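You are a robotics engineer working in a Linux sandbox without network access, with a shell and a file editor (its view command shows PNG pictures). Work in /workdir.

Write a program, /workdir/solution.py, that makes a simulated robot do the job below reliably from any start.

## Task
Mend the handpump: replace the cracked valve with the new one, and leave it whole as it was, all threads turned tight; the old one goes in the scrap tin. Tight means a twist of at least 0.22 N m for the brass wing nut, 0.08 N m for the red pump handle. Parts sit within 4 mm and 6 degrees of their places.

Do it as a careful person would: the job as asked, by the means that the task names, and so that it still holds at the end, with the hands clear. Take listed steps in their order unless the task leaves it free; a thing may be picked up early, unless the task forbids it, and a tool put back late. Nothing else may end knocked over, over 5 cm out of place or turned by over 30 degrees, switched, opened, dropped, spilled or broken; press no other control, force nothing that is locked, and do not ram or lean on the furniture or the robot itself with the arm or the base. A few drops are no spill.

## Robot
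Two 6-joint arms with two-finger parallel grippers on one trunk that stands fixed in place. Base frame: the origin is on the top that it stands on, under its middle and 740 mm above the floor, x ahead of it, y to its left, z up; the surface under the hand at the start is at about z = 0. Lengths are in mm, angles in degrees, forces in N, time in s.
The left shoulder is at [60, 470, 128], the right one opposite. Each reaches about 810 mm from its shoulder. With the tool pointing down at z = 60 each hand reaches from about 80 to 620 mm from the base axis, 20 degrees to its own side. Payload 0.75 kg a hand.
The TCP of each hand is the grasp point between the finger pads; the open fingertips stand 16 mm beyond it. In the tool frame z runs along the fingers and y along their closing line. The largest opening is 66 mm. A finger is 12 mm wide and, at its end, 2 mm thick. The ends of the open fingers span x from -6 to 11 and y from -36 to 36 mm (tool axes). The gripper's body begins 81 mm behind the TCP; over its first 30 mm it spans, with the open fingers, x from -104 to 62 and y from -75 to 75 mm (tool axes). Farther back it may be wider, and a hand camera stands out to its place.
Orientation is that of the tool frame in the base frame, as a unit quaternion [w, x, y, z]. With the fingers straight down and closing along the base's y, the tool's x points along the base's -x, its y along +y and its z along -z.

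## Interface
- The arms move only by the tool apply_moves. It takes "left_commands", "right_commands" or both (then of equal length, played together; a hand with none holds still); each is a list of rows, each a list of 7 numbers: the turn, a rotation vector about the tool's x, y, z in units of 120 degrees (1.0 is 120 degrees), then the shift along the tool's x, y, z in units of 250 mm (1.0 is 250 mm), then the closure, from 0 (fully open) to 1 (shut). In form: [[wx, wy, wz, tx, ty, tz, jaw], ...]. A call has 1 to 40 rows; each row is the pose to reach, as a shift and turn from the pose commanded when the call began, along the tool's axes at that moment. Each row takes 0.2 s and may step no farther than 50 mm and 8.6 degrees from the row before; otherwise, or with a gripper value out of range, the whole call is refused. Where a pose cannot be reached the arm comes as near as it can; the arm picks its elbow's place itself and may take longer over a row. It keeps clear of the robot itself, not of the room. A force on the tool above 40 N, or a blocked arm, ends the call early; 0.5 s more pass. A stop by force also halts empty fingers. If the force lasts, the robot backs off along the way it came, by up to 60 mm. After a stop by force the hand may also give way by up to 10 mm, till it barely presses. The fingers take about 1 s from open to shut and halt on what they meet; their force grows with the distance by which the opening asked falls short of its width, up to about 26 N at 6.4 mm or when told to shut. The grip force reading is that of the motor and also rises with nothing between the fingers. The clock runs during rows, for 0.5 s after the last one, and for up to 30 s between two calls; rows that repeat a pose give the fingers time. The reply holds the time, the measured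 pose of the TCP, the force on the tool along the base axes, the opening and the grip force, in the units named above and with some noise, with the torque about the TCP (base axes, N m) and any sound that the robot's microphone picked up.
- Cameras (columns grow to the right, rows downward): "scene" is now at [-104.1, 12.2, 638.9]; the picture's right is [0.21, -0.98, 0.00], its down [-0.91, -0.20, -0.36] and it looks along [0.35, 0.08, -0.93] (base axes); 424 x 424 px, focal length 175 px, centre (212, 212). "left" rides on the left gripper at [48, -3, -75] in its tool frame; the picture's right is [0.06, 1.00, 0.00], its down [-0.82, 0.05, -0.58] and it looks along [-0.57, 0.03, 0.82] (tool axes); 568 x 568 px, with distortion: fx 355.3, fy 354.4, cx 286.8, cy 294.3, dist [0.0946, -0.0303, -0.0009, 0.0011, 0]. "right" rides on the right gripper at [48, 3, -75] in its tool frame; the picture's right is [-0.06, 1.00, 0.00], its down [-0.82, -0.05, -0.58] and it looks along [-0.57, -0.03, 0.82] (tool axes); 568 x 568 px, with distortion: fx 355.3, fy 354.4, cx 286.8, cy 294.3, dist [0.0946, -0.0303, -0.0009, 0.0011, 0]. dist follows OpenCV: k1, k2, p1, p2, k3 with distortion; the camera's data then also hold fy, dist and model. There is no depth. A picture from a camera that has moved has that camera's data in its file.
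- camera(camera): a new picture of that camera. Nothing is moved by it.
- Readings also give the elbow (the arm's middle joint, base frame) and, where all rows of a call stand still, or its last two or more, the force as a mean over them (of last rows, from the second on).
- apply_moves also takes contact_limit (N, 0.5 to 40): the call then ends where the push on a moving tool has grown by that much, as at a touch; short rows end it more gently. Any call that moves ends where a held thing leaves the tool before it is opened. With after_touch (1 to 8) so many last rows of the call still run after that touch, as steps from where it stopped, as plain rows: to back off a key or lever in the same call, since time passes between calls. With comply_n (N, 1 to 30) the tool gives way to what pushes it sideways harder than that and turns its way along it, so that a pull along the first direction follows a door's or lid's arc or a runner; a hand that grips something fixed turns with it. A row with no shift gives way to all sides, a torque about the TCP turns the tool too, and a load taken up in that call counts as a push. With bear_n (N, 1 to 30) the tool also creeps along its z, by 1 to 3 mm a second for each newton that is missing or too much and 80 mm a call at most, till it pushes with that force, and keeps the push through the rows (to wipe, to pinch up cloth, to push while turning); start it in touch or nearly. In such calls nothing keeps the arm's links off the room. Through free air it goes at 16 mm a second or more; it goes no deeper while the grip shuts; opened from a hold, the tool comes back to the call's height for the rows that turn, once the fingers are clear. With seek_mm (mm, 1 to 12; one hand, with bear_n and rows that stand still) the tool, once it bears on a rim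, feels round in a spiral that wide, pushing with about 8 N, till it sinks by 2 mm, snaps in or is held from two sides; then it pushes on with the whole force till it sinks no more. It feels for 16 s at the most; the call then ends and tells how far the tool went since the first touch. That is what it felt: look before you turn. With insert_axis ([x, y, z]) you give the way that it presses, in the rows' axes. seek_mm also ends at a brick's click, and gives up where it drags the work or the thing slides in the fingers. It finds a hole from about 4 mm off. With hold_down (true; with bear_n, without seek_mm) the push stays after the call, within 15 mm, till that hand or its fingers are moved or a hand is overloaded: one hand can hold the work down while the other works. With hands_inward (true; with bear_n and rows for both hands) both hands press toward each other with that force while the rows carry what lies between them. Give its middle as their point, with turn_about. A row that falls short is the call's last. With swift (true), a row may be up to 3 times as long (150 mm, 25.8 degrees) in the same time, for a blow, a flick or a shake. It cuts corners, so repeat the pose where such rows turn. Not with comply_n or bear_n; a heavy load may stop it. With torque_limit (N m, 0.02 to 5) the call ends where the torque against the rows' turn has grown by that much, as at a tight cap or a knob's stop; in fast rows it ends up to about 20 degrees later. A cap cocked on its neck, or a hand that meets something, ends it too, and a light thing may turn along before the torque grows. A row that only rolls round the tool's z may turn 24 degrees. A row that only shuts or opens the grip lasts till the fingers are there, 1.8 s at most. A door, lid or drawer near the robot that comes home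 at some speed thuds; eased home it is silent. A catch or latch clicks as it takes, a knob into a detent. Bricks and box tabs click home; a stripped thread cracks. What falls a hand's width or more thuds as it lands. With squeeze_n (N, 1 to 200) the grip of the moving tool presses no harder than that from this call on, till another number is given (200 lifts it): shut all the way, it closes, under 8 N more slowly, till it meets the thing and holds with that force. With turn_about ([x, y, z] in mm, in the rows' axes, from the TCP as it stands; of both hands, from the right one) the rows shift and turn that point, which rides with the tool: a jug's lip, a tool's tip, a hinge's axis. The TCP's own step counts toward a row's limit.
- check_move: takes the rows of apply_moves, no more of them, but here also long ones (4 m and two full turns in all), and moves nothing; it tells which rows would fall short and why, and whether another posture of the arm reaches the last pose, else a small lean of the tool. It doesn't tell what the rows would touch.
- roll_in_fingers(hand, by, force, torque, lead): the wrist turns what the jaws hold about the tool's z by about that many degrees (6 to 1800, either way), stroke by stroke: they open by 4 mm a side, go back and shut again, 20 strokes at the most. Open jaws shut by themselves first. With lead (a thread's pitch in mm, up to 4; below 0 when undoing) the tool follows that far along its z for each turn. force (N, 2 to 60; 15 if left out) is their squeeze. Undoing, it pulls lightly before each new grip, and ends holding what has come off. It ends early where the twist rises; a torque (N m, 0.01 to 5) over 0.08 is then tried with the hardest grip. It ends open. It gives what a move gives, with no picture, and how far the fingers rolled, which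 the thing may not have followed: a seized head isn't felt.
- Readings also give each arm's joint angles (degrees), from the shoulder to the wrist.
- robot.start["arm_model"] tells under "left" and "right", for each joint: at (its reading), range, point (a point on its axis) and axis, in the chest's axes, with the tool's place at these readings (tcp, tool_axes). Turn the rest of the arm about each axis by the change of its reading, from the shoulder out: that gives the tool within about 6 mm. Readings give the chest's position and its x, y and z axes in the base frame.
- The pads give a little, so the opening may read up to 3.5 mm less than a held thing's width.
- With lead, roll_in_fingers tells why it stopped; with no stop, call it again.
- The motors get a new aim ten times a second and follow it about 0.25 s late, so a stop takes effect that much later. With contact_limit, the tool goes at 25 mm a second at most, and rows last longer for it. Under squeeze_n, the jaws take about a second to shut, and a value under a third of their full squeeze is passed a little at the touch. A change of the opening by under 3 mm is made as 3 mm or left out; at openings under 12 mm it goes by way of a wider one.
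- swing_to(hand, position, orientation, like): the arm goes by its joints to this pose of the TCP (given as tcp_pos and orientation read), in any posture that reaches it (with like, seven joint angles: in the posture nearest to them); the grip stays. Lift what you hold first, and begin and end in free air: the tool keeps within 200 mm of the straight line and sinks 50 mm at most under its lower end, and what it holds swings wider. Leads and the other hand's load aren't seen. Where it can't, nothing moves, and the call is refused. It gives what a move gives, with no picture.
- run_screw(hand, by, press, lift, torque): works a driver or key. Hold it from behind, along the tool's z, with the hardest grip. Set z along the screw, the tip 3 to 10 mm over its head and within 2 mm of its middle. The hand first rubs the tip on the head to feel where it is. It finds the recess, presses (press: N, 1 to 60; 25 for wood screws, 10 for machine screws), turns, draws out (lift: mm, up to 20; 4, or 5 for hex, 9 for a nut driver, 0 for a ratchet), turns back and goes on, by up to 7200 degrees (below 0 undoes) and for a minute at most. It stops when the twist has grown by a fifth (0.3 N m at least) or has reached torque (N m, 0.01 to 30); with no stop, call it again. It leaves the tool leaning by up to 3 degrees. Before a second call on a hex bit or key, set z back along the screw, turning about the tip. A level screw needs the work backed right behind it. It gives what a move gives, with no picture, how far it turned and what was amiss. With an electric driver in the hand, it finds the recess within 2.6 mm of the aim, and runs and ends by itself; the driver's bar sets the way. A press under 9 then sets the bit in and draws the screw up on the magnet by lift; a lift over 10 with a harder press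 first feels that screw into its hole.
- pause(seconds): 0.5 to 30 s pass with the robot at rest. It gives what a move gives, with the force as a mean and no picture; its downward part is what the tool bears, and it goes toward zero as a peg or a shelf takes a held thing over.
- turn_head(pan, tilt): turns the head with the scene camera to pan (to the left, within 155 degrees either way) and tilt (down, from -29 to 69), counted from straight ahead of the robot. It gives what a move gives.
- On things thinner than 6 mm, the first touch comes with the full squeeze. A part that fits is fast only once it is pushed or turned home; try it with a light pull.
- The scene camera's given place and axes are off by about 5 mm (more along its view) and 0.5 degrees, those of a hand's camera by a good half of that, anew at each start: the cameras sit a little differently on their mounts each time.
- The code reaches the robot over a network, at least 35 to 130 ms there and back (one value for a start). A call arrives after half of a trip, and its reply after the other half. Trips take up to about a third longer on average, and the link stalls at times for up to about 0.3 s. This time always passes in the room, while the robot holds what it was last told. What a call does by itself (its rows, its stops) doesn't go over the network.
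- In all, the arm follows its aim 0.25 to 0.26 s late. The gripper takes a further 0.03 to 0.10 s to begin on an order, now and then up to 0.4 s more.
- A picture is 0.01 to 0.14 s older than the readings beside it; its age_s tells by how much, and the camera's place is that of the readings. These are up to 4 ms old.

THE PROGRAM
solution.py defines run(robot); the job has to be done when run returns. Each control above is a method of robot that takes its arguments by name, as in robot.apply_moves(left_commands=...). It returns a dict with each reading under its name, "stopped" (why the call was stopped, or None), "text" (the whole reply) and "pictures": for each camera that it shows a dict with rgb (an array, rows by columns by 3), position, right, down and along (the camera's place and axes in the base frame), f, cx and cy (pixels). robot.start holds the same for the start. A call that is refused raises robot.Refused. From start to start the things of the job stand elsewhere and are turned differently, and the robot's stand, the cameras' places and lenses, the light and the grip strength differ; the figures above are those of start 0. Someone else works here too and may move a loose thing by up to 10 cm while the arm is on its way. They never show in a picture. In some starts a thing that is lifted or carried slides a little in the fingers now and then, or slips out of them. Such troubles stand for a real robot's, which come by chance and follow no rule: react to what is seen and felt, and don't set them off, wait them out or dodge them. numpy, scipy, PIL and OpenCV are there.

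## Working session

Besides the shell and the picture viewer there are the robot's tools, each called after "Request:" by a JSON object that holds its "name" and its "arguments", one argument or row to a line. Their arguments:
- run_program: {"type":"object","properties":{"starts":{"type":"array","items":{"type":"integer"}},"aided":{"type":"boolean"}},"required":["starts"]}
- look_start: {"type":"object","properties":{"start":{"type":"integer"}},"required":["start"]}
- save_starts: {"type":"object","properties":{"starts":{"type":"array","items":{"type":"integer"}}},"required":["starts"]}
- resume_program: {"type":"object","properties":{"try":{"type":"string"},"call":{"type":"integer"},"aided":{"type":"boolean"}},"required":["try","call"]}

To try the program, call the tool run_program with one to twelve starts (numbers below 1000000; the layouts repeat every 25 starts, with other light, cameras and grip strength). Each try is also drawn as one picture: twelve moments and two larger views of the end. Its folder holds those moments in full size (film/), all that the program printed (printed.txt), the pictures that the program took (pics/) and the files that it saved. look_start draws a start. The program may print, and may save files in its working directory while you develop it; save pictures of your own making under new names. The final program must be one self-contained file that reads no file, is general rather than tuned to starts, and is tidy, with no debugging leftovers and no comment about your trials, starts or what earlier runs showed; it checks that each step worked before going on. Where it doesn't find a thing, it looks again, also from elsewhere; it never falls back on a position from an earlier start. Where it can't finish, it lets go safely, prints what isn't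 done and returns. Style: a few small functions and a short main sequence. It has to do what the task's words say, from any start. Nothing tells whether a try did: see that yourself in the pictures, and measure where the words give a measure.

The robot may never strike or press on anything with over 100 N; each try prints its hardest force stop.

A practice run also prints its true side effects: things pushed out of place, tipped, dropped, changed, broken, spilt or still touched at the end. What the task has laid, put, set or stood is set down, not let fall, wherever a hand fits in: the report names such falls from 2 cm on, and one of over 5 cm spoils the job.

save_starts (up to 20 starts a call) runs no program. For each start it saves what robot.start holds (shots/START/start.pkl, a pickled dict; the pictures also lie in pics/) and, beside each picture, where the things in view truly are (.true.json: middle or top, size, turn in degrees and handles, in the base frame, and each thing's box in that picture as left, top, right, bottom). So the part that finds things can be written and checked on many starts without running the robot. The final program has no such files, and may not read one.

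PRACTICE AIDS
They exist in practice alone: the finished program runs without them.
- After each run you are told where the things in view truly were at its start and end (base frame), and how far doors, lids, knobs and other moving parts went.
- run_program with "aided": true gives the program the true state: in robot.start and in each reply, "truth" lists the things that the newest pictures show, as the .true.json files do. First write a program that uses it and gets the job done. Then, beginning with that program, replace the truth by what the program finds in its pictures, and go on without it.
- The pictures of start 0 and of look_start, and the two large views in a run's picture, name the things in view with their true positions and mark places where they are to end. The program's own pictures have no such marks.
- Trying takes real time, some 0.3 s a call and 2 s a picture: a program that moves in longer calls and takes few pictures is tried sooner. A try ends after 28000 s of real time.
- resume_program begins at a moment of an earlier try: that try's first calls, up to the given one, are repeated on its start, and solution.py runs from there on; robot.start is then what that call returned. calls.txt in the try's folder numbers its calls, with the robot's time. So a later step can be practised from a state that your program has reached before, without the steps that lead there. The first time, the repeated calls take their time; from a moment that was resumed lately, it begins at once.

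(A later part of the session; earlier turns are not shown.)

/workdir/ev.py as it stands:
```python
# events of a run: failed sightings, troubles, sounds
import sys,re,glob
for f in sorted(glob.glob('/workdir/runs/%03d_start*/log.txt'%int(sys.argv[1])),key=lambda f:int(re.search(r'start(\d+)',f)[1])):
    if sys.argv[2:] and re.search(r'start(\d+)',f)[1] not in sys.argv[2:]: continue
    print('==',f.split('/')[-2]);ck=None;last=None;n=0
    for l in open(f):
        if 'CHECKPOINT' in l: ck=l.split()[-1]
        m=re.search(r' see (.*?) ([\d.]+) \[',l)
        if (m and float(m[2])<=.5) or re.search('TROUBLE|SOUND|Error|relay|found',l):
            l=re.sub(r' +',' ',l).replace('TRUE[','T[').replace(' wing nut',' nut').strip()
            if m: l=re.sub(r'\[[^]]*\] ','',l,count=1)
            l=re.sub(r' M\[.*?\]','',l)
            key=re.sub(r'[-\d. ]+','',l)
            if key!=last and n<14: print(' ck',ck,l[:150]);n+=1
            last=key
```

```bash
cd /workdir; python3 ev.py 33 | cut -c1-170 | head -90
```

```text
== 033_start31
 ck 12 2297.8 c1889 TROUBLE the left hand leans on something p[ 1.2 -0. 243.5] side 91 lean 58 F[-0.6, 0.6, 25.5] w60.5/0.9
== 033_start32
 ck 5 976.4 c726 see cracked valve 0.00 ([ 200.2 -156.4 -0.2] yaw 145.2 tilt 0.0) T[valve [261, -157, 11] yaw 46.0 tilt 0 z [0.0, 21.0]]
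 ck 5 985.5 c732 found cracked valve ([ 295.5 -157.1 0. ] yaw 0.3 tilt 0.0) T[valve [297, -157, 11] yaw 45.0 tilt 0 z [0.0, 21.0]]
 ck 10 1296.0 c1024 TROUBLE the left nut slipped from the left hand p[ -0.8 63.8 185.1] side 90 lean 48 F[1.1, -2.3, -0.5] w0.0/24.2
 ck 10 1302.4 c1029 found left nut ([ -1.5 53.1 147.2] yaw 79.2 tilt 0.0) T[nut [0, 60, 165] yaw -101.0 tilt 0 z [154.0, 177.0]]
== 033_start33
 ck 5 990.2 c742 see cracked valve 0.06 ([ 194.5 -156.9 0.5] yaw 135.1 tilt 0.0) T[valve [154, -124, 11] yaw 45.0 tilt 0 z [0.0, 21.0]]
 ck 5 997.2 c746 found cracked valve ([ 152.1 -124.4 0.4] yaw 1.0 tilt 0.0) T[valve [153, -123, 11] yaw 45.0 tilt 0 z [0.0, 21.0]]
 ck 10 1249.9 c969 SOUND heard thud
 ck 10 1249.9 c969 TROUBLE the left nut slipped from the left hand p[-17.3 101.7 260.7] side 42 lean 48 F[-1.4, 1.4, -0.5] w0.0/25.0
 ck 10 1253.8 c972 found left nut ([-39.5 109.3 -0.1] yaw 85.9 tilt 0.0) T[nut [-37, 111, 12] yaw -94.0 tilt 0 z [0.0, 23.0]]
 ck 10 1270.0 c982 SOUND heard thud
 ck 10 1270.0 c982 TROUBLE the left nut slipped from the left hand p[-36.4 117. 171.2] side 86 lean 47 F[-0.2, -0.8, -1.8] w0.0/23.0
 ck 10 1276.5 c986 found left nut ([-40.8 111.4 -0.1] yaw 70.6 tilt 0.0) T[nut [-39, 113, 12] yaw -108.0 tilt 0 z [0.0, 23.0]]
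== 033_start36
== 033_start37
 ck 8 1138.7 c859 TROUBLE the piston slipped from the right hand p[ 272.3 -380. 228.2] side -66 lean 54 F[-0.1, -0.2, -1.3] w0.0/14.1
 ck 8 1173.5 c892 TROUBLE the piston was not found p[ 169.5 -480.2 300.6] side -65 lean 10 F[-0.3, -0.2, -1.1] w60.3/0.0
 ck 8 1179.4 c898 see piston 0.20 ([ 271.8 -391.1 53.8] yaw 24.1 tilt 0.0) T[piston [271, -380, 80] yaw -68.0 tilt 0 z [0.0, 159.0]]
 ck 8 1211.5 c928 TROUBLE the piston was not found p[ 168.2 -480.8 302.4] side -64 lean 10 F[-0.6, 0.3, 0.0] w60.3/0.0
 ck 8 1217.3 c934 see piston 0.23 ([ 261.6 -378.7 53.7] yaw 26.4 tilt 0.3) T[piston [271, -380, 80] yaw -68.0 tilt 0 z [0.0, 159.0]]
 ck 8 1249.8 c964 TROUBLE the piston was not found p[ 169.8 -481.2 302.5] side -64 lean 10 F[-0.7, -0.4, -0.5] w60.3/0.1
 ck 8 1255.9 c970 see piston 0.11 ([ 271.8 -379.7 53.4] yaw 21.1 tilt 0.1) T[piston [271, -380, 80] yaw -68.0 tilt 0 z [0.0, 159.0]]
 ck 8 1288.6 c1001 TROUBLE the piston was not found p[ 168.9 -479.6 302.3] side -64 lean 10 F[-0.3, -0.1, -0.3] w60.3/0.1
 ck 8 1294.6 c1007 see piston 0.20 ([ 271.4 -378.5 51.8] yaw -169.9 tilt 0.1) T[piston [271, -380, 80] yaw -68.0 tilt 0 z [0.0, 159.0]]
 ck 8 1329.1 c1039 TROUBLE the piston was not found p[ 169.4 -480.6 302.3] side -64 lean 10 F[-1.7, -0.2, -0.5] w60.3/0.1
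 ck 8 raise Trouble(f"the {part.name} was not found")
 ck 8 <run_path>.Trouble: the piston was not found
== 033_start39
== 033_start40
== 033_start41
 ck 2 855.9 c618 TROUBLE the piston slipped from the right hand p[ -0.3 -3.2 280.6] side -65 lean 55 F[0.1, 0.1, -1.6] w0.0/22.2
 ck 2 887.8 c645 found piston ([-2.1 0.4 49.8] yaw 23.3 tilt 0.0) T[piston [-1, 1, 131] yaw -66.0 tilt 1 z [51.0, 210.0]]
== 033_start43
== 033_start44
== 033_start45
 ck n0 430.9 c298 found left nut ([ 81.2 268.5 -0. ] yaw 41.7 tilt 0.0) T[nut [84, 271, 12] yaw 51.0 tilt 180 z [0.0, 23.0]]
 ck n1 430.9 c298 TROUBLE no hand can get at the left nut p[ 87.6 303.5 279.8] side -110 lean 15 F[-0.9, 0.7, -0.4] w51.8/0.1
 ck n1 456.5 c300 found left nut ([ 82.1 269.3 -0. ] yaw 41.9 tilt 0.0) T[nut [84, 271, 12] yaw 51.0 tilt 180 z [0.0, 23.0]]
 ck n2 456.5 c300 TROUBLE no hand can get at the left nut p[ 86.7 304.4 280.6] side -109 lean 15 F[0.7, 0.7, -0.5] w51.8/0.0
 ck n2 480.9 c302 found left nut ([ 82. 269.5 0. ] yaw 41.5 tilt 0.0) T[nut [84, 271, 12] yaw 51.0 tilt 180 z [0.0, 23.0]]
== 033_start47
 ck n0 495.0 c387 SOUND heard thud
 ck n0 500.5 c391 found right nut ([ 266.4 -431.2 14. ] yaw -155.7 tilt 122.9) T[nut [272, -441, 8] yaw -155.0 tilt 122 z [-6.0, 22.0]]
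 ck n1 555.9 c425 TROUBLE no hand can get at the right nut p[ 121.1 -153.5 46.8] side 26 lean 8 F[-0.8, -0.3, 1.3] w51.8/0.0
 ck n1 592.9 c428 found right nut ([-19.8 210.3 8.8] yaw 115.6 tilt 89.9) T[nut [0, 60, 158] yaw -90.0 tilt 0 z [147.0, 170.0]]
 ck n2 630.0 c434 see right nut 0.28 ([-10.5 214.1 8.8] yaw 128.5 tilt 89.9) T[nut [111, -156, 9] yaw -61.0 tilt 90 z [-7.0, 24.0]]
 ck n2 639.0 c439 found right nut ([ 100.2 -159.8 8.9] yaw 29.0 tilt 90.0) T[nut [111, -156, 9] yaw -61.0 tilt 90 z [-7.0, 24.0]]
 ck n2 686.1 c463 see right nut 0.15 ([ 96.5 -162.4 9.8] yaw 30.8 tilt 83.7) T[nut [89, -162, 12] yaw -20.0 tilt 0 z [0.0, 23.0]]
 ck n2 693.2 c466 found right nut ([ 87.9 -161.6 -0. ] yaw 158.8 tilt 0.0) T[nut [89, -162, 12] yaw -20.0 tilt 0 z [0.0, 23.0]]
 ck n2 760.1 c510 SOUND heard thud
 ck n2 764.5 c513 found right nut ([ 248. -391.7 0. ] yaw 97.8 tilt 0.0) T[nut [248, -394, 12] yaw 88.0 tilt 180 z [0.0, 23.0]]
 ck n3 771.3 c518 see right nut 0.33 ([ 247. -392.3 -0.1] yaw 88.3 tilt 0.1) T[nut [248, -394, 12] yaw 88.0 tilt 180 z [0.0, 23.0]]
 ck n3 778.1 c521 found right nut ([ 247.9 -391.7 0. ] yaw 82.2 tilt 0.0) T[nut [248, -394, 12] yaw 88.0 tilt 180 z [0.0, 23.0]]
 ck n3 784.8 c526 see right nut 0.31 ([ 247.5 -392.4 -0.1] yaw 83.9 tilt 0.2) T[nut [248, -394, 12] yaw 88.0 tilt 180 z [0.0, 23.0]]
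 ck n3 791.3 c529 found right nut ([ 248. -391.5 0. ] yaw 96.0 tilt 0.0) T[nut [248, -394, 12] yaw 88.0 tilt 180 z [0.0, 23.0]]
```

```bash
cd /workdir; ./lg 33 37 "piston|PIC|TROUBLE|CHECK" 200 2 3 | tail -12; echo; ./lg 33 37 "piston|PIC|TROUBLE|CHECK" 200 8 | head -30
```

```text
827.6 c593 PIC 93 left
827.6 c593 see piston 0.90 [-0.39 -0.15 -14.06 1.28 -2.8 -0.49] ([1.3 -2.8 50.5] yaw -14.1 t0.4) T[piston [1, -1, 131] yaw -104.0 t0 z [51.0, 210.0]]
832.5 c598 grip piston 17.20 [-0.26 -0.2 0.2 -0.64 0.31 -0.52] p[-0.4 2.3 225.2] side 90 lean 55 F[0.9, -0.2, 3.6] M[-0.22, 0.11, 0.03] w17.4/23.8 T[piston [0, -1, 130] yaw -90.0 t0 z [51.0, 210.0]]
837.0 c603 PIC 94 left
837.0 c603 see piston 0.88 [-0.18 0.08 -0.46 1.22 -1.73 -0.63] ([0.3 -1.7 50.4] yaw -0.5 t0.2) T[piston [0, 0, 130] yaw -90.0 t0 z [51.0, 210.0]]
837.0 c604 take piston right 12.22 0 p[1.5 -4.4 225.7] side -65 lean 55
847.2 c611 PIC 95 right
847.2 c611 see piston 0.83 [-0.1 0.01 0.31 -1.09 2.32 -0.6 ] ([-0.8 0.6 49.8] yaw -0.1 t0.1) T[piston [0, 0, 130] yaw -90.0 t0 z [51.0, 210.0]]
851.4 c615 grip piston 17.20 [0.52 -0.09 0.47 0.79 -1.07 -0.03] p[1.4 -2.1 221. ] side -65 lean 55 F[-0.2, -0.7, 0.1] M[0.06, 0.02, -0.04] w17.4/23.8 T[piston [1, 1, 131] yaw -66.0 t1 z [51.0, 210.0]]
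851.4 c616 place piston 12.00 ([270. -380. 0.] yaw 0.2 t0.0) p[272.5 -382.5 171.3] side -65 lean 55
873.8 c632 PIC 96 right
873.8 c632 see piston 0.94 [0.37 0.02 24.39 0.84 0.39 -0.56] ([272.6 -377. -0.6] yaw 23.9 t0.4) T[piston [273, -379, 80] yaw -66.0 t0 z [0.0, 159.0]]

1118.8 c846 CHECKPOINT 8
1124.4 c849 take piston right 17.90 0 p[273.7 -379.6 174.7] side -66 lean 55
1132.7 c854 PIC 121 right
1132.7 c854 see piston 0.96 [0.22 -0.05 -0.08 -0.35 -0.2 -0.34] ([272.3 -377.3 -0.9] yaw 23.8 t0.2) T[piston [273, -379, 80] yaw -66.0 t0 z [0.0, 159.0]]
1136.8 c858 grip piston 17.20 [-0.09 -0.23 -0.06 -1.25 0.77 0.25] p[272.4 -379.7 173.7] side -66 lean 55 F[1.6, -1.0, 2.6] M[-0.21, 0.1, 0.03] w17.4/24.2 T[piston [273, -379, 80] yaw -66.0 t0 z [0.0, 
1138.7 c859 STOP  7 (right hand): the held thing left the tool p[272.3 -380. 228.2] side -66 lean 54 F[-0.1, -0.2, -1.3] M[0.0, -0.07, 0.03] w0.0/14.1 T[piston [271, -380, 80] yaw -68.0 t0 z [0.0, 159
1138.7 c859 TROUBLE the piston slipped from the right hand p[272.3 -380. 228.2] side -66 lean 54 F[-0.1, -0.2, -1.3] M[0.0, -0.07, 0.03] w0.0/14.1
1145.2 c864 PIC 122 right
1145.2 c864 spot piston 0.63 3251.75 1.00 ([269.4 -382.3 -0.8] yaw 21.5 t0.8) T[piston [271, -380, 80] yaw -68.0 t0 z [0.0, 159.0]]
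1147.7 c866 PIC 123 right
1150.8 c869 PIC 124 right
1152.2 c871 PIC 125 right
1154.5 c874 PIC 126 right
1161.0 c879 PIC 127 left
1164.1 c882 PIC 128 left
1167.0 c885 PIC 129 left
1169.0 c887 PIC 130 left
1169.0 c887 spot piston 0.25 -2455.26 0.84 ([221.5 280.9 0.1] yaw 83.4 t1.3) T[piston [271, -380, 80] yaw -68.0 t0 z [0.0, 159.0]]
1171.0 c889 PIC 131 left
1173.5 c892 PIC 132 left
1173.5 c892 TROUBLE the piston was not found p[169.5 -480.2 300.6] side -65 lean 10 F[-0.3, -0.2, -1.1] w60.3/0.0
1175.7 c894 take piston right 17.91 0 p[273.1 -382. 228.9] side -66 lean 55
1179.4 c898 PIC 133 right
1179.4 c898 see piston 0.20 [-0. -0.01 0.56 -4.77 -10.72 0.21] ([271.8 -391.1 53.8] yaw 24.1 t0.0) T[piston [271, -380, 80] yaw -68.0 t0 z [0.0, 159.0]]
1183.0 c900 PIC 134 right
1183.0 c900 spot piston 0.62 3312.46 1.00 ([269.8 -380.6 -0.9] yaw 21.8 t0.5) T[piston [271, -380, 80] yaw -68.0 t0 z [0.0, 159.0]]
1185.4 c902 PIC 135 right
1188.5 c905 PIC 136 right
1189.9 c907 PIC 137 right
1192.2 c910 PIC 138 right
```

```bash
cd /workdir; cat dv.py | head -40; python3 dv.py 1 2 33 37:122,134 2>&1 | tail -3; ./lg 33 47 "CHECKP|found|TROUBLE|GAVE|SOUND| take | grip |place" 170 n0 | sed -E 's/ F\[[^]]*\]//; s/ M\[[^]]*\]//; s/ c[0-9]+ / /; s/right nut //; s/(grip [0-9.]+) \[[^]]*\]/\1/' | cut -c1-150 | head -150
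```

```text
# offline helpers
from prog import *
import prog,pickle,glob,os
prog.LOG[0]=open('/dev/null','w')
def load(f):
    d=pickle.load(open(f,'rb'));p=Picture(d['data'],d['place'],[(d['tool'],fingers(d['width']))],d['gains']);p.rgb=d['data']['rgb'];p.d=d;p.tag=f.split('/')[-2][4:]+' '+f[-7:-4];return p
def pic(run,start,n): return load('/workdir/runs/%03d_start%d/p%03d.pkl'%(run,start,n))
def draw(p,items=(),k=1.,flip=True,crop=None,text=None):
    im=cv2.resize(p.rgb[:,:,::-1],None,fx=k,fy=k,interpolation=cv2.INTER_CUBIC if k>1 else cv2.INTER_AREA)
    for n,(T,shape) in enumerate(items):
        Q,_,_=p.outline(T,shape,[it for j,it in enumerate(items) if j!=n],step=5/k)
        for u in p.pixels(T,Q): cv2.circle(im,tuple((((u+.5)*k-.5)*16).astype(int)),12,[(255,0,255),(255,255,0),(0,255,255)][n%3],-1,cv2.LINE_AA,4)
    if crop is not None:
        c,h=crop;c=(np.array(c)*k).astype(int);h=int(round(h*k));im=cv2.copyMakeBorder(im,h,h,h,h,0);c=c.clip(0,len(im)-2*h);im=im[c[1]:c[1]+2*h,c[0]:c[0]+2*h]
    im=np.ascontiguousarray(im[::-1,::-1] if flip else im);cv2.putText(im,p.tag if text is None else text,(4,16),0,.5,(0,255,255),1);return im
def zoom(p,point,mm,items=(),size=320,text=None):
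    d=np.linalg.norm(p.place[:3,3]-point);k=size/(mm*355/d);return draw(p,items,k,crop=(p.pixels(HOME,[point])[0],size/2/k),text=text)
def grid(ims,cols,out='/workdir/v/a.png'):
    ims=list(ims);h=max(i.shape[0] for i in ims);w=max(i.shape[1] for i in ims)
    ims=[cv2.copyMakeBorder(i,0,h-i.shape[0],0,w-i.shape[1],0) for i in ims]
    while len(ims)%cols: ims.append(ims[0]*0)
    cv2.imwrite(out,np.vstack([np.hstack(ims[i:i+cols]) for i in range(0,len(ims),cols)]))
def seen(run,start,call,what):
    import re
    L=open('/workdir/runs/%03d_start%d/log.txt'%(run,start)).read().split('\n')
    i=[k for k,l in enumerate(L) if ' see ' in l and what in l and int(l.split()[1][1:])>=call][0]
    n=int([l for l in L[:i] if ' PIC ' in l][-1].split()[3]);m=re.search(r'\(\[(.*?)\] yaw (\S+)',L[i])
    return pic(run,start,n),upright([float(v) for v in m.group(1).split()],float(m.group(2)))
if __name__=='__main__':
    import sys
    a=sys.argv[1:];k=float(a[0]);cols=int(a[1]);run=int(a[2]);ims=[]
    for x in a[3:]:
        if ':' in x: s,x=x.split(':')
        lo,_,hi=x.partition('-');ims+=[draw(pic(run,int(s),n),k=k) for n in range(int(lo),int(hi or lo)+1)]
    grid(ims,cols)
    lo,_,hi=x.partition('-');ims+=[draw(pic(run,int(s),n),k=k) for n in range(int(lo),int(hi or lo)+1)]
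                                                                              ~~~^^^^
ValueError: invalid literal for int() with base 10: '122,134'
466.1 CHECKPOINT n0
466.1 take right 8.36 0 p[301.3 -254. 22.1] side -92 lean 48
483.0 grip 38.80 p[301.2 -253.6 21. ] side -92 lean 48 w38.9/30.1 T[nut [302, -249,
495.0 SOUND heard thud
500.5 found ([266.4 -431.2 14. ] yaw -155.7 t122.9) T[nut [272, -441, 8] yaw -155.0 t122 z [-6.0, 22.0]]
500.5 CHECKPOINT n1
500.5 take right 6.35 81 p[272.1 -443.8 17.9] side -66 lean 20
514.5 grip 37.50 p[270.7 -445. 17.4] side -65 lean 20 w38.9/30.3 T[nut [270, -441,
514.5 place -6.00 ([100. -160. 9.] yaw 75.0 t90.0) p[108. -155.4 19.5] side -150 lean 13
545.0 take right 0.79 76 p[118.7 -151.6 17.5] side 28 lean 8
555.9 TROUBLE no hand can get at the p[121.1 -153.5 46.8] side 26 lean 8 w51.8/0.0
555.9 TROUBLE no hand can get at the p[121.1 -153.5 46.8] side 26 lean 8 w51.8/0.0
555.9 TROUBLE no hand can get at the p[121.1 -153.5 46.8] side 26 lean 8 w51.8/0.0
555.9 TROUBLE no hand can get at the p[121.1 -153.5 46.8] side 26 lean 8 w51.8/0.0
555.9 TROUBLE no hand can get at the p[121.1 -153.5 46.8] side 26 lean 8 w51.8/0.0
555.9 TROUBLE no hand can get at the p[121.1 -153.5 46.8] side 26 lean 8 w51.8/0.0
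555.9 GAVE UP no hand can get at the right nut
592.9 found ([-19.8 210.3 8.8] yaw 115.6 t89.9) T[nut [0, 60, 158] yaw -90.0 t0 z [147.0, 170.0]]
592.9 CHECKPOINT n2
592.9 take left -30.45 352 p[-23.8 218.7 15.7] side -65 lean 20
639.0 found ([100.2 -159.8 8.9] yaw 29.0 t90.0) T[nut [111, -156, 9] yaw -61.0 t90 z [-7.0, 24.0]]
639.0 take right -8.82 266 p[113.4 -152.5 18.2] side 29 lean 20
663.7 grip 37.50 p[111.6 -150.8 18.3] side 28 lean 20 w0.0/23.5 T[nut [89, -162, 
665.0 take right -10.12 266 p[109. -156.2 15.6] side -153 lean 20
693.2 found ([87.9 -161.6 -0. ] yaw 158.8 t0.0) T[nut [89, -162, 12] yaw -20.0 t0 z [0.0, 23.0]]
693.2 take right 7.22 76 p[89. -158.8 25.5] side -180 lean 0
708.0 grip 38.80 p[90.3 -160.7 23.8] side 111 lean 0 w38.9/29.5 T[nut [91, -163, 12]
708.0 place 12.00 ([195. -158. 0.] yaw 150.0 t0.0) p[195.9 -156.3 23.7] side 101 lean 0
735.1 take right 18.03 0 p[200.9 -160.5 20.4] side -30 lean 48
747.3 grip 16.80 p[200.3 -160.5 19.8] side -30 lean 48 w16.9/30.0 T[nut [196,
760.1 SOUND heard thud
764.5 found ([248. -391.7 0. ] yaw 97.8 t0.0) T[nut [248, -394, 12] yaw 88.0 t180 z [0.0, 23.0]]
764.5 CHECKPOINT n3
764.5 take right 18.67 0 p[248.7 -397.5 20.5] side -82 lean 48
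778.1 found ([247.9 -391.7 0. ] yaw 82.2 t0.0) T[nut [248, -394, 12] yaw 88.0 t180 z [0.0, 23.0]]
778.1 take right 15.08 0 p[247.1 -397.5 20.5] side -98 lean 48
791.3 found ([248. -391.5 0. ] yaw 96.0 t0.0) T[nut [248, -394, 12] yaw 88.0 t180 z [0.0, 23.0]]
791.3 take right 10.71 0 p[248.6 -397.3 20.5] side -84 lean 48
805.0 found ([247.7 -391.2 0.1] yaw 82.5 t0.0) T[nut [248, -394, 12] yaw 88.0 t180 z [0.0, 23.0]]
805.0 take right 7.08 0 p[247. -397. 20.5] side -97 lean 48
818.5 found ([247.4 -392. 0.1] yaw 82.1 t0.0) T[nut [248, -394, 12] yaw 88.0 t180 z [0.0, 23.0]]
818.5 take right 3.09 0 p[246.6 -397.8 20.5] side -98 lean 48
832.0 found ([247.9 -391. 0. ] yaw 98.1 t0.0) T[nut [248, -394, 12] yaw 88.0 t180 z [0.0, 23.0]]
832.0 take right 8.34 81 p[239.5 -392.2 19. ] side -172 lean 45
852.9 found ([247.7 -391.6 0. ] yaw 79.3 t0.0) T[nut [248, -394, 12] yaw 88.0 t180 z [0.0, 23.0]]
852.9 take right 8.33 81 p[239.4 -393.3 19.1] side -169 lean 45
872.9 found ([248.1 -391.4 0. ] yaw 97.0 t0.0) T[nut [248, -394, 12] yaw 88.0 t180 z [0.0, 23.0]]
872.9 take right 7.76 81 p[241.2 -392.2 23.3] side -173 lean 25
890.2 grip 38.80 p[239. -393.2 22.6] side 178 lean 25 w38.9/29.6 T[nut [248, -394, 
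890.2 place 12.00 ([270. -380. 0.] yaw -0.0 t0.0) p[270. -371.9 22.5] side 90 lean 25
918.3 take right 8.62 0 p[271. -382.5 23.1] side -89 lean 48
931.7 found ([270.6 -376.5 0. ] yaw -6.8 t0.0) T[nut [271, -379, 12] yaw 1.0 t180 z [0.0, 23.0]]
931.7 take right 4.83 0 p[270.2 -380.4 23.1] side -97 lean 48
944.9 found ([271.4 -376.3 0.1] yaw 172.4 t0.0) T[nut [271, -379, 12] yaw 1.0 t180 z [0.0, 23.0]]
944.9 take right 8.84 0 p[270.9 -380.2 23.1] side -98 lean 48
958.4 found ([271.7 -376.2 0. ] yaw 10.6 t0.0) T[nut [271, -379, 12] yaw 1.0 t180 z [0.0, 23.0]]
958.4 take right 0.35 0 p[272.4 -380. 23.1] side -79 lean 48
971.6 found ([271.4 -375.9 0. ] yaw 9.5 t0.0) T[nut [271, -379, 12] yaw 1.0 t180 z [0.0, 23.0]]
971.6 TROUBLE the could not be gripped p[215.4 -423.4 281.4] side 69 lean 15 w51.8/0.0
971.6 take right 6.97 66 p[270.5 -379.8 23.9] side -102 lean 48
987.9 found ([271.3 -376.5 0.1] yaw 9.3 t0.0) T[nut [271, -379, 12] yaw 1.0 t180 z [0.0, 23.0]]
987.9 take right 6.84 66 p[269.9 -368.2 19.1] side 99 lean 45
1003.5 found ([271.7 -376.2 0.1] yaw 173.6 t0.0) T[nut [271, -379, 12] yaw 1.0 t180 z [0.0, 23.0]]
1003.5 take right 4.80 0 p[271.3 -380.1 23.2] side -96 lean 48
1016.8 found ([271.7 -376.8 0. ] yaw 25.2 t0.0) T[nut [271, -379, 12] yaw 1.0 t180 z [0.0, 23.0]]
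1016.8 take right 6.99 66 p[268.8 -370.6 23.3] side 115 lean 25
1026.6 take right 6.62 66 p[270.8 -376. 27.5] side -180 lean 0
1044.7 found ([271.4 -376.5 0. ] yaw 9.6 t0.0) T[nut [271, -379, 12] yaw 1.0 t180 z [0.0, 23.0]]
1044.7 take right 6.48 66 p[271.6 -378. 25.9] side -80 lean 25
1060.1 found ([271.3 -376.6 0. ] yaw 9.4 t0.0) T[nut [271, -379, 12] yaw 1.0 t180 z [0.0, 23.0]]
1060.1 take right 2.97 66 p[270.5 -380.6 23.9] side -103 lean 48
1076.0 found ([271.2 -376.6 0. ] yaw -3.6 t0.0) T[nut [271, -379, 12] yaw 1.0 t180 z [0.0, 23.0]]
1076.0 take right 2.68 66 p[271.1 -378.1 25.9] side -94 lean 25
1091.7 found ([272.1 -376.4 0. ] yaw 26.0 t0.0) T[nut [271, -379, 12] yaw 1.0 t180 z [0.0, 23.0]]
1091.7 take right 3.00 66 p[269. -370.1 23.3] side 116 lean 25
1101.1 take right 2.63 66 p[270.7 -370.3 19.1] side 91 lean 45
1120.0 found ([271.2 -376.7 0. ] yaw -2.7 t0.0) T[nut [271, -379, 12] yaw 1.0 t180 z [0.0, 23.0]]
1120.0 take right 2.62 66 p[271.4 -373.7 25.5] side -180 lean 0
1135.6 found ([271.5 -376.6 0. ] yaw 9.8 t0.0) T[nut [271, -379, 12] yaw 1.0 t180 z [0.0, 23.0]]
1135.6 take right -1.04 66 p[270.6 -380.5 23.9] side -102 lean 48
1152.2 found ([270.9 -376.5 0. ] yaw -5.4 t0.0) T[nut [271, -379, 12] yaw 1.0 t180 z [0.0, 23.0]]
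1152.2 TROUBLE the could not be gripped p[214.1 -423. 281.4] side 69 lean 15 w51.8/0.1
1152.2 take right 2.80 66 p[268.5 -368.3 19.1] side 107 lean 45
1169.5 found ([271.6 -376.6 0.1] yaw 43.9 t0.0) T[nut [271, -379, 12] yaw 1.0 t180 z [0.0, 23.0]]
1169.5 take right 19.74 0 p[267.4 -380.6 20.5] side -136 lean 48
1182.9 found ([271.1 -376.3 0.1] yaw 10.6 t0.0) T[nut [271, -379, 12] yaw 1.0 t180 z [0.0, 23.0]]
1182.9 take right -1.12 66 p[269.6 -368. 19.1] side 101 lean 45
1199.8 found ([270.8 -376.4 0. ] yaw 169.7 t0.0) T[nut [271, -379, 12] yaw 1.0 t180 z [0.0, 23.0]]
1199.8 take right 0.91 0 p[270.1 -380.2 23.1] side -100 lean 48
1214.0 found ([271.3 -376.5 0.1] yaw 162.4 t0.0) T[nut [271, -379, 12] yaw 1.0 t180 z [0.0, 23.0]]
1214.0 take right 7.10 66 p[270.1 -380.3 23.9] side -108 lean 48
1230.3 found ([271.7 -375.8 0. ] yaw 8.9 t0.0) T[nut [271, -379, 12] yaw 1.0 t180 z [0.0, 23.0]]
1230.3 take right -1.26 66 p[270.6 -368.9 23.3] side 99 lean 25
1245.6 grip 38.80 p[271. -372.8 23.4] side 91 lean 25 w38.9/30.3 T[nut [272, -37
1245.6 place 12.00 ([200. -380. 0.] yaw -0.0 t0.0) p[200. -374.1 23.4] side 90 lean 25
1272.4 take right 9.31 0 p[201.9 -388. 23.1] side -89 lean 48
1286.2 found ([200.2 -381.5 0.1] yaw 9.6 t0.0) T[nut [202, -384, 11] yaw 0.0 t179 z [0.0, 23.0]]
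1286.2 take right 5.10 0 p[200.9 -385.4 23.1] side -80 lean 48
1299.5 found ([200.2 -381.8 0. ] yaw 170.0 t0.0) T[nut [202, -384, 11] yaw 0.0 t179 z [0.0, 23.0]]
1299.5 take right 9.62 0 p[199.5 -385.7 23.1] side -100 lean 48
1313.0 found ([200.6 -381.4 0. ] yaw 169.7 t0.0) T[nut [202, -384, 11] yaw 0.0 t179 z [0.0, 23.0]]
1313.0 take right 5.62 0 p[199.9 -385.3 23.1] side -100 lean 48
1326.3 found ([200.7 -381.5 -0. ] yaw 10.7 t0.0) T[nut [202, -384, 11] yaw 0.0 t179 z [0.0, 23.0]]
1326.3 take right 1.06 0 p[201.4 -385.3 23.1] side -79 lean 48
1339.4 found ([200.5 -381.5 0. ] yaw 171.6 t0.0) T[nut [202, -384, 11] yaw 0.0 t179 z [0.0, 23.0]]
1339.4 take right 1.57 0 p[199.9 -385.4 23.1] side -98 lean 48
1352.5 found ([200.4 -381.4 0. ] yaw 9.6 t0.0) T[nut [202, -384, 11] yaw 0.0 t179 z [0.0, 23.0]]
1352.5 TROUBLE the could not be gripped p[213.4 -424.1 281.6] side 69 lean 15 w51.8/0.1
1352.5 take right 7.67 66 p[199.5 -385.3 23.9] side -102 lean 48
1368.5 found ([200.1 -381.6 0. ] yaw 169.9 t0.0) T[nut [202, -384, 11] yaw 0.0 t179 z [0.0, 23.0]]
1368.5 take right 7.62 66 p[199.4 -385.5 23.8] side -100 lean 48
1384.3 found ([200.4 -381.1 0. ] yaw 9.6 t0.0) T[nut [202, -384, 11] yaw 0.0 t179 z [0.0, 23.0]]
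1384.3 take right 7.33 66 p[199.9 -378.2 25.5] side -180 lean 0
1399.4 found ([200.3 -381.6 0. ] yaw 170.1 t0.0) T[nut [202, -384, 11] yaw 0.0 t179 z [0.0, 23.0]]
1399.4 take right 7.49 66 p[200.1 -383.1 25.8] side -100 lean 25
1414.7 found ([200.4 -381.6 0. ] yaw 171.3 t0.0) T[nut [202, -384, 11] yaw 0.0 t179 z [0.0, 23.0]]
1414.7 take right 7.32 66 p[200.9 -378.6 25.5] side -180 lean 0
1429.8 found ([200.1 -381.4 0.1] yaw 10.3 t0.0) T[nut [202, -384, 11] yaw 0.0 t179 z [0.0, 23.0]]
1429.8 take right 7.21 66 p[198.9 -374.6 23.4] side 100 lean 25
1444.2 grip 38.80 p[201.6 -375.1 25.7] side 90 lean 25 w0.0/21.1 T[nut [195, -4
1445.5 take right 7.32 66 p[201.6 -385.9 29. ] side -90 lean 25
1464.9 found ([189.1 -424.5 8.9] yaw 68.7 t90.0) T[nut [195, -414, 9] yaw -20.0 t90 z [-7.0, 24.0]]
1464.9 take right 6.86 81 p[197.8 -402.3 12.9] side 69 lean 42
1479.7 grip 37.50 p[196.1 -402.3 12.9] side 71 lean 42 w37.4/29.8 T[nut [194, -414, 9]
1479.7 place 12.00 ([200. -380. 0.] yaw 120.0 t0.0) p[197.9 -383.2 22.8] side -127 lean 48
1500.8 TROUBLE the slipped from the right hand p[195.9 -386.6 17.6] side -128 lean 48 w17.3/19.4
1508.5 found ([202.1 -376.7 -0. ] yaw 42.7 t0.0) T[nut [204, -377, 12] yaw -137.0 t0 z [0.0, 23.0]]
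1508.5 take right 20.46 0 p[197.9 -380.7 20.4] side -137 lean 48
1519.9 grip 16.80 p[198. -382.7 18.7] side -139 lean 48 w16.9/29.5 T[nut [205, -3
1537.9 found ([248.2 -345.2 -0. ] yaw 79.2 t0.0) T[nut [249, -346, 12] yaw -101.0 t0 z [0.0, 23.0]]
1537.9 CHECKPOINT n4
1537.9 take right 19.15 0 p[247.1 -351. 20.4] side -101 lean 48
1548.8 grip 16.80 p[247.2 -351.5 19. ] side -101 lean 48 w16.9/29.9 T[nut [249,
1560.7 SOUND heard thud
1565.7 found ([249.7 -319.4 -0. ] yaw 90.7 t0.0) T[nut [251, -320, 12] yaw -89.0 t0 z [0.0, 23.0]]
1565.7 CHECKPOINT n5
1565.7 take right 18.83 0 p[249.7 -325.3 20.4] side -89 lean 48
1576.3 grip 16.80 p[248.2 -325.5 17.4] side -90 lean 48 w16.9/30.4 T[nut [249, 
1594.7 found ([254.2 -342.8 -0.1] yaw 115.7 t0.0) T[nut [256, -343, 12] yaw -64.0 t0 z [0.0, 23.0]]
1594.7 CHECKPOINT n6
1594.7 take right 18.14 0 p[256.7 -348.1 20.4] side -64 lean 48
1605.2 grip 16.80 p[256.7 -347.9 17.9] side -64 lean 48 w16.9/30.2 T[nut [255, -3
1616.5 SOUND heard thud
1621.8 found ([273.7 -372.1 0. ] yaw 103.2 t0.0) T[nut [274, -375, 12] yaw 119.0 t180 z [0.0, 23.0]]
1621.8 CHECKPOINT n7
1621.8 take right 18.26 0 p[275.1 -377.8 20.5] side -77 lean 48
1635.7 found ([274.2 -372.4 0. ] yaw 125.0 t0.0) T[nut [274, -375, 12] yaw 119.0 t180 z [0.0, 23.0]]
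1635.7 take right 13.72 0 p[277.5 -377.2 20.5] side -55 lean 48
1649.8 found ([273.7 -372.5 0.1] yaw 135.4 t0.0) T[nut [274, -375, 12] yaw 119.0 t180 z [0.0, 23.0]]
1649.8 take right 9.68 0 p[271. -375.3 23.1] side -135 lean 48
```

```bash
cd /workdir; ./lg 33 47 "PIC|see |spot|found| take | grip |place|down" 190 n1 n3 | sed -E 's/ F\[[^]]*\]//; s/ M\[[^]]*\]//; s/ c[0-9]+ / /; s/right nut //' | grep -v " down " | cut -c1-170 | awk '/PIC/{printf "%s ", $3; next} {print}' | awk '!/spot 0\.[0-4]/' | head -70; ./lg 33 47 "CHECKP|SOUND|found" 170 n7 | grep -A1 -B0 SOUND | cut -c1-140
```

```text
500.5 take right 6.35 81 p[272.1 -443.8 17.9] side -66 lean 20
72 510.4 see 0.74 [0.12 0.69 -0.45 -0.98 0.2 0.9 ] ([265.9 -432.4 13.7] yaw -154.9 t123.1) T[nut [272, -441, 8] yaw -155.0 t122 z [-6.0, 22.0]]
514.5 grip 37.50 [0.08 -0.17 0.14 -0.57 0.02 0.27] p[270.7 -445. 17.4] side -65 lean 20 w38.9/30.3 T[nut [270, -441, 8] yaw -157.0 t122 
514.5 place -6.00 ([100. -160. 9.] yaw 75.0 t90.0) p[108. -155.4 19.5] side -150 lean 13
73 537.6 see 0.70 [0.14 -0.98 -0.01 -3.56 -2.94 -0.83] ([100.7 -161.6 6. ] yaw 139.3 t89.3) T[nut [111, -156, 9] yaw -61.0 t90 z [-7.0, 24.0]]
545.0 take right 0.79 76 p[118.7 -151.6 17.5] side 28 lean 8
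74 555.9 see 0.83 [-0.02 -0.2 19.78 1.18 0.98 -0.46] ([99.7 -160.9 7. ] yaw -152.8 t89.3) T[nut [111, -156, 9] yaw -61.0 t90 z [-7.0, 24.0]]
75 592.9 spot 0.63 143.72 1.00 ([107.6 -158.8 -0. ] yaw 107.9 t0.0) T[nut [111, -156, 9] yaw -61.0 t90 z [-7.0, 24.0]]
592.9 spot 0.67 326.96 0.76 ([-19.8 210.3 8.8] yaw 115.6 t89.9) T[nut [0, 60, 158] yaw -90.0 t0 z [147.0, 170.0]]
592.9 spot 0.68 147.84 1.00 ([96.9 -156.2 8.9] yaw 26.1 t90.1) T[nut [111, -156, 9] yaw -61.0 t90 z [-7.0, 24.0]]
592.9 spot 0.67 305.50 0.76 ([-20.9 209.6 8.8] yaw 102.5 t90.1) T[nut [0, 60, 158] yaw -90.0 t0 z [147.0, 170.0]]
592.9 spot 1.00 282.05 1.00 ([99.4 -161.1 8.9] yaw 28.3 t90.1) T[nut [111, -156, 9] yaw -61.0 t90 z [-7.0, 24.0]]
592.9 spot 0.60 305.32 0.77 ([-22.3 208.9 8.9] yaw -74.1 t90.0) T[nut [0, 60, 158] yaw -90.0 t0 z [147.0, 170.0]]
592.9 spot 0.80 277.08 1.00 ([99.8 -162.2 9.1] yaw -118.0 t90.1) T[nut [111, -156, 9] yaw -61.0 t90 z [-7.0, 24.0]]
592.9 spot 0.56 248.61 0.82 ([-24.7 219.9 14. ] yaw -138.6 t123.0) T[nut [0, 60, 158] yaw -90.0 t0 z [147.0, 170.0]]
592.9 spot 0.50 146.41 1.00 ([98.8 -163.7 14.1] yaw -58.0 t123.0) T[nut [111, -156, 9] yaw -61.0 t90 z [-7.0, 24.0]]
592.9 spot 0.70 421.13 0.51 ([61.9 21.5 147. ] yaw 15.9 t0.2) T[nut [0, 60, 158] yaw -90.0 t0 z [147.0, 170.0]]
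592.9 spot 0.65 328.14 0.58 ([61.3 8.6 155.9] yaw 74.3 t89.9) T[nut [0, 60, 158] yaw -90.0 t0 z [147.0, 170.0]]
592.9 spot 0.52 358.97 0.57 ([69.5 11.9 155.9] yaw 138.3 t89.9) T[nut [0, 60, 158] yaw -90.0 t0 z [147.0, 170.0]]
592.9 spot 0.71 370.76 0.50 ([65.5 11.2 156. ] yaw -71.3 t90.0) T[nut [0, 60, 158] yaw -90.0 t0 z [147.0, 170.0]]
592.9 spot 0.56 229.57 0.75 ([65.9 6.3 161. ] yaw 12.8 t123.1) T[nut [0, 60, 158] yaw -90.0 t0 z [147.0, 170.0]]
592.9 found ([-19.8 210.3 8.8] yaw 115.6 t89.9) T[nut [0, 60, 158] yaw -90.0 t0 z [147.0, 170.0]]
592.9 take left -30.45 352 p[-23.8 218.7 15.7] side -65 lean 20
76 630.0 see 0.28 [-4.82 12.06 -0.02 -9.28 -3.77 -0.54] ([-10.5 214.1 8.8] yaw 128.5 t89.9) T[nut [111, -156, 9] yaw -61.0 t90 z [-7.0, 24.0]]
77 78 639.0 spot 0.60 37.14 1.00 ([105.9 -160.4 0. ] yaw 74.1 t0.1) T[nut [111, -156, 9] yaw -61.0 t90 z [-7.0, 24.0]]
639.0 spot 0.62 50.24 1.00 ([111.1 -153.6 9. ] yaw -147.3 t90.0) T[nut [111, -156, 9] yaw -61.0 t90 z [-7.0, 24.0]]
639.0 spot 0.73 98.65 1.00 ([100.2 -159.8 8.9] yaw 29.0 t90.0) T[nut [111, -156, 9] yaw -61.0 t90 z [-7.0, 24.0]]
639.0 spot 0.68 -4.60 1.00 ([102.1 -158.7 9. ] yaw 51.7 t90.0) T[nut [111, -156, 9] yaw -61.0 t90 z [-7.0, 24.0]]
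639.0 spot 0.70 52.97 1.00 ([104.7 -146.4 14. ] yaw -164.0 t123.0) T[nut [111, -156, 9] yaw -61.0 t90 z [-7.0, 24.0]]
639.0 spot 0.51 -499.10 0.92 ([257.8 235.6 14.2] yaw -104.0 t122.8) T[nut [0, 60, 158] yaw -90.0 t0 z [147.0, 170.0]]
639.0 found ([100.2 -159.8 8.9] yaw 29.0 t90.0) T[nut [111, -156, 9] yaw -61.0 t90 z [-7.0, 24.0]]
639.0 take right -8.82 266 p[113.4 -152.5 18.2] side 29 lean 20
79 659.2 see 0.75 [0.18 1.13 -0.23 0.95 -0.23 0.16] ([100.8 -160.6 8.8] yaw 28.5 t90.2) T[nut [111, -156, 9] yaw -61.0 t90 z [-7.0, 24.0]]
663.7 grip 37.50 [0.06 -0.05 -0.03 -1.02 -0.34 -0.2 ] p[111.6 -150.8 18.3] side 28 lean 20 w0.0/23.5 T[nut [89, -162, 12] yaw -20.0 t0 z [
665.0 take right -10.12 266 p[109. -156.2 15.6] side -153 lean 20
80 686.1 see 0.15 [1.14 -7.88 59.83 -0.75 -0.74 -4.61] ([96.5 -162.4 9.8] yaw 30.8 t83.7) T[nut [89, -162, 12] yaw -20.0 t0 z [0.0, 23.0]]
81 693.2 spot 0.92 211.03 1.00 ([87.9 -161.6 -0. ] yaw 158.8 t0.1) T[nut [89, -162, 12] yaw -20.0 t0 z [0.0, 23.0]]
693.2 spot 0.64 74.33 1.00 ([79.3 -163.3 9. ] yaw 30.1 t90.1) T[nut [89, -162, 12] yaw -20.0 t0 z [0.0, 23.0]]
693.2 spot 0.57 41.92 1.00 ([87.6 -153.2 9. ] yaw -113.2 t89.9) T[nut [89, -162, 12] yaw -20.0 t0 z [0.0, 23.0]]
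693.2 spot 0.56 59.45 1.00 ([88.1 -166.9 14.1] yaw -17.8 t123.0) T[nut [89, -162, 12] yaw -20.0 t0 z [0.0, 23.0]]
693.2 spot 0.61 521.68 0.59 ([62.1 23. 147. ] yaw 34.5 t0.1) T[nut [0, 60, 158] yaw -90.0 t0 z [147.0, 170.0]]
693.2 spot 0.60 499.83 0.63 ([64.6 13. 155.9] yaw 104.1 t90.0) T[nut [0, 60, 158] yaw -90.0 t0 z [147.0, 170.0]]
693.2 spot 0.61 388.28 0.79 ([73.2 14.8 155.9] yaw 156.6 t90.1) T[nut [0, 60, 158] yaw -90.0 t0 z [147.0, 170.0]]
693.2 spot 0.61 490.17 0.60 ([66. 13.7 155.9] yaw -110.8 t90.0) T[nut [0, 60, 158] yaw -90.0 t0 z [147.0, 170.0]]
693.2 spot 0.51 451.49 0.67 ([69.3 14.4 161.1] yaw 45.7 t123.0) T[nut [0, 60, 158] yaw -90.0 t0 z [147.0, 170.0]]
693.2 found ([87.9 -161.6 -0. ] yaw 158.8 t0.0) T[nut [89, -162, 12] yaw -20.0 t0 z [0.0, 23.0]]
693.2 take right 7.22 76 p[89. -158.8 25.5] side -180 lean 0
82 703.9 see 0.86 [0.04 0.07 0.79 0.49 0.18 0.07] ([87.3 -161.6 0. ] yaw 159.6 t0.1) T[nut [89, -162, 12] yaw -20.0 t0 z [0.0, 23.0]]
708.0 grip 38.80 [-0.04 0.09 0.3 0.25 -1.42 0.63] p[90.3 -160.7 23.8] side 111 lean 0 w38.9/29.5 T[nut [91, -163, 12] yaw -20.0 t0 z [0.0
708.0 place 12.00 ([195. -158. 0.] yaw 150.0 t0.0) p[195.9 -156.3 23.7] side 101 lean 0
83 728.2 see 0.93 [0.02 -0. 0.12 0.37 0.81 -0.07] ([195.9 -157.6 -0.1] yaw 149.6 t0.0) T[nut [197, -157, 12] yaw -30.0 t0 z [0.0, 23.0]]
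735.1 take right 18.03 0 p[200.9 -160.5 20.4] side -30 lean 48
84 742.8 see 0.82 [-0.32 -0.13 0.04 -0.49 -0.53 -0.57] ([196.6 -157.4 -0.6] yaw 149.7 t0.3) T[nut [197, -157, 12] yaw -30.0 t0 z [0.0, 23.0]]
747.3 grip 16.80 [-0.14 -0.05 0.32 -1.03 0.57 -0.63] p[200.3 -160.5 19.8] side -30 lean 48 w16.9/30.0 T[nut [196, -158, 12] yaw -30.0
85 764.5 spot 0.71 119.04 1.00 ([248. -391.7 0. ] yaw 97.8 t0.0) T[nut [248, -394, 12] yaw 88.0 t180 z [0.0, 23.0]]
764.5 spot 0.58 -80.15 1.00 ([241.2 -385.4 9. ] yaw -102.4 t90.1) T[nut [248, -394, 12] yaw 88.0 t180 z [0.0, 23.0]]
764.5 spot 0.53 -25.73 1.00 ([242.7 -388.7 14.1] yaw -118.4 t123.0) T[nut [248, -394, 12] yaw 88.0 t180 z [0.0, 23.0]]
764.5 found ([248. -391.7 0. ] yaw 97.8 t0.0) T[nut [248, -394, 12] yaw 88.0 t180 z [0.0, 23.0]]
```

```bash
cd /workdir; cat src/c_pictures.py
```

```text
# ---------------------------------------------------------------- pictures

# Hue, its spread, and the least and most saturation.
HUES = {"green": (135, 42, .2, 1), "red": (0, 12, .45, 1), "brass": (34, 21, .5, 1), "orange": (24, 13, .5, 1),
        "patina": (120, 35, .13, .45), "wood": (40, 18, .22, .5), "steel": (0, 181, 0, .15)}
NEAR, FAR = (20, 12, 8), (45, 30, 20, 12, 8)  # how many pixels off a fit looks for a colour's edge, step by step


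def balance(rgb):
    """Channel gains that give the wooden top, which fills much of this picture, its own colour."""
    hue, purity, value = cv2.split(cv2.cvtColor(rgb.astype(np.float32), cv2.COLOR_RGB2HSV))
    wood = rgb[(hue > 15) & (hue < 75) & (purity > .1) & (purity < .45) & (value > np.median(value))]
    return np.float32([1.12, 1.01, .8] / np.median(wood / wood.mean(1, keepdims=True), 0))


class Picture:
    def __init__(self, data, place, in_front, gains):
        self.place, self.in_front = place, in_front
        self.focus, self.centre = np.array([data["f"], data["fy"]]), np.array([data["cx"], data["cy"]])
        self.dist = np.array(data["dist"], float)
        self.smooth = cv2.GaussianBlur(data["rgb"].astype(np.float32) * gains, (0, 0), .7)
        hue, purity, value = cv2.split(cv2.cvtColor(self.smooth + 3, cv2.COLOR_RGB2HSV))
        masks = {name: (np.abs(wrap(hue - h)) < spread) & (least <= purity) & (purity <= most)
                 for name, (h, spread, least, most) in HUES.items()}
        for name in ("steel", "wood"):
            masks[name] &= value > .35 * np.median(value)
        self.masks = {name: cv2.GaussianBlur(np.float32(mask), (0, 0), 1.5) for name, mask in masks.items()}

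    def pixels(self, T, points):
        """Where the points of a thing at pose T show."""
        p = apply(inv(self.place) @ T, points)
        x, y = np.moveaxis(p[..., :2] / np.maximum(p[..., 2:], 1), -1, 0)
        k1, k2, p1, p2, k3 = self.dist
        r = np.minimum(x * x + y * y, 1.8)
        g = 1 + r * (k1 + r * (k2 + r * k3))
        return np.stack([x * g + 2 * p1 * x * y + p2 * (r + 2 * x * x),
                         y * g + 2 * p2 * x * y + p1 * (r + 2 * y * y)], -1) * self.focus + self.centre

    def blobs(self, colour, height, least, most):
        """Where patches of a colour lie if they are at this height; least and most bound their area in mm²."""
        _, _, stats, middles = cv2.connectedComponentsWithStats(np.uint8(self.masks[colour] > .5))
        K = np.array([[self.focus[0], 0, self.centre[0]], [0, self.focus[1], self.centre[1]], [0, 0, 1]])
        rays = np.c_[cv2.undistortPoints(middles[:, None], K, self.dist)[:, 0], np.ones(len(middles))] @ self.place[:3, :3].T
        depth = (height - self.place[2, 3]) / rays[:, 2]
        area = stats[:, 4] * (depth / self.focus[0]) ** 2
        return [self.place[:3, 3] + rays[i] * depth[i] for i in np.argsort(-area)
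                if i and 0 < depth[i] < 800 and least < area[i] < most]

    def has(self, colour, T, points):
        return cv2.remap(self.masks[colour], np.float32([self.pixels(T, points)]), None, cv2.INTER_LINEAR)[0]

    def cover(self, T, shape):
        """How many more pixels of a shape at pose T have its own colours than not."""
        lead = 0
        for colour in {solid.colour for solid in shape} - {""}:
            inside = np.zeros(self.masks[colour].shape, np.uint8)
            for solid in shape:
                if solid.colour == colour:
                    cv2.fillConvexPoly(inside, cv2.convexHull(np.int32(self.pixels(T, solid.points).clip(-999, 1999).round())), 1)
            lead += cv2.countNonZero(inside) * (2 * cv2.mean(self.masks[colour], inside)[0] - 1)
        return lead

    def shows(self, T, points, others=()):
        """Which points lie in the picture with none of the (pose, shape) others before them."""
        at = self.pixels(T, points)
        seen = ((at > 4) & (at < len(self.smooth) - 5)).all(1)
        for place, shape in [*self.in_front, *others]:
            eye, there = apply(inv(place), self.place[:3, 3]), apply(inv(place) @ T, points)
            for solid in shape:
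                seen[seen] = ~solid.hides(eye, there[seen])
        return seen

    def outline(self, T, shape, others, step=4):
        """Points on a shape's visible edges, their outward normals in the picture and the colour inside."""
        eye, points, normals, colours = apply(inv(T), self.place[:3, 3]), [], [], []
        for solid in shape:
            front = solid.faces @ np.r_[eye, 1] > 0
            rim = front[:, 0] != front[:, 1]
            use = rim | front[:, 0] & solid.sharp
            ends, at = solid.ends[use], self.pixels(T, solid.ends[use])
            length = np.cumsum(np.r_[0, np.linalg.norm(at[:, 1] - at[:, 0], axis=1).clip(1e-3, 600)])
            i, part = np.divmod(np.interp(np.arange(step / 2, length[-1], step), length, range(len(length))), 1)
            i = i.astype(int)
            along = ends[i, 1] - ends[i, 0]
            p = ends[i, 0] + along * part[:, None]
            normal = (self.pixels(T, p + along * .01) - self.pixels(T, p))[:, ::-1] * [1, -1]
            outward = (normal * (self.pixels(T, p) - self.pixels(T, solid.points.mean(0)))).sum(1)
            points.append(p)
            normals.append(normal * (np.sign(outward) / (np.linalg.norm(normal, axis=1) + 1e-12))[:, None])
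            colours.append(np.where(rim[use][i], solid.colour, ""))
        points, normals, colours = map(np.concatenate, (points, normals, colours))
        seen = self.shows(T, points, [(T, shape), *others])
        return points[seen], normals[seen], colours[seen]

    def edges(self, at, normals, reach, colours=None):
        """How far along each normal the picture has an edge (given colours: where that colour ends)."""
        steps = np.arange(-reach - 1, reach + 1.1, .5 if colours is None else 1)
        line = at[:, None] + normals[:, None] * steps[:, None]

        def sample(image, rows):
            return sum(cv2.remap(image, np.float32(line + k * normals[:, None, ::-1] * [1, -1])[rows], None,
                                 cv2.INTER_LINEAR, borderMode=cv2.BORDER_REPLICATE) for k in (-1.5, 0, 1.5)) / 3

        if colours is None:
            profile = sample(self.smooth, slice(None))
            slope = np.linalg.norm(profile[:, 2:] - profile[:, :-2], axis=2)
        else:
            slope = np.zeros((len(at), len(steps) - 2))
            for colour in set(colours) - {""}:
                profile = sample(self.masks[colour], colours == colour)
                slope[colours == colour] = 25 * (profile[:, :-2] - profile[:, 2:]).clip(0)
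        before, middle, after, steps = slope[:, :-2], slope[:, 1:-1], slope[:, 2:], steps[2:-2]
        peak = middle * (middle >= after) * (middle > before)
        best = np.arange(len(at)), np.argmax(np.sqrt(peak) * np.exp(-.75 * (steps / reach) ** 2), 1)
        fine = (before - after)[best] / np.minimum((before + after - 2 * middle)[best], -1e-6) / 2
        return np.where(peak[best] > 4, steps[best[1]] + fine * (steps[1] - steps[0]), np.nan)

    def fit(self, T, shape, doubt, others=(), rough=()):
        """Lay a shape on its edges, starting at pose T, which may be off by doubt (a nudge or its covariance).

        Gives the pose, the share of the shape's edges that were found, and the covariance that they alone leave."""
        start, prior = T, np.linalg.inv(doubt if np.ndim(doubt) == 2 else np.diag(np.square(doubt)))
        for i, reach in enumerate([*rough, 6, 4, 3, 2, 2]):
            points, normals, colours = self.outline(T, shape, others)
            if len(points) < 10:
                return start, 0, None
            at, step = self.pixels(T, points), np.zeros(6)
            miss = np.nan_to_num(self.edges(at, normals, reach, colours if i < len(rough) else None), nan=1e3)
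            J = np.stack([((self.pixels(T @ nudge(e), points) - at) * normals).sum(1) * 1e3 for e in np.eye(6) * 1e-3], 1)
            for k in range(6):
                weight = 1 / (1 + ((miss - J @ step) / (reach / min(k + 1, 4))) ** 2) ** 2 / (2 + reach ** 2 / 4)
                firm = J.T @ (J * weight[:, None])
                step = np.linalg.solve(firm + prior, J.T @ (weight * miss) - prior @ gap(start, T))
            T = T @ nudge(step)
        return T, (np.abs(miss - J @ step) < 1).sum() / max(len(miss), 30), np.linalg.inv(firm + 1e-6 * np.eye(6))

    def spot(self, guesses, shape, doubt, others=(), rough=NEAR):
        """The best fit that starts from one of the guesses that lie best on the shape's colours."""
        best = sorted(guesses, key=lambda T: -self.cover(T, shape))[:3] if len(guesses) > 3 else guesses
        return max((self.fit(T, shape, doubt, others, r) for T in best for r in ((), rough)),
                   key=lambda found: found[1], default=(HOME, 0, None))
```

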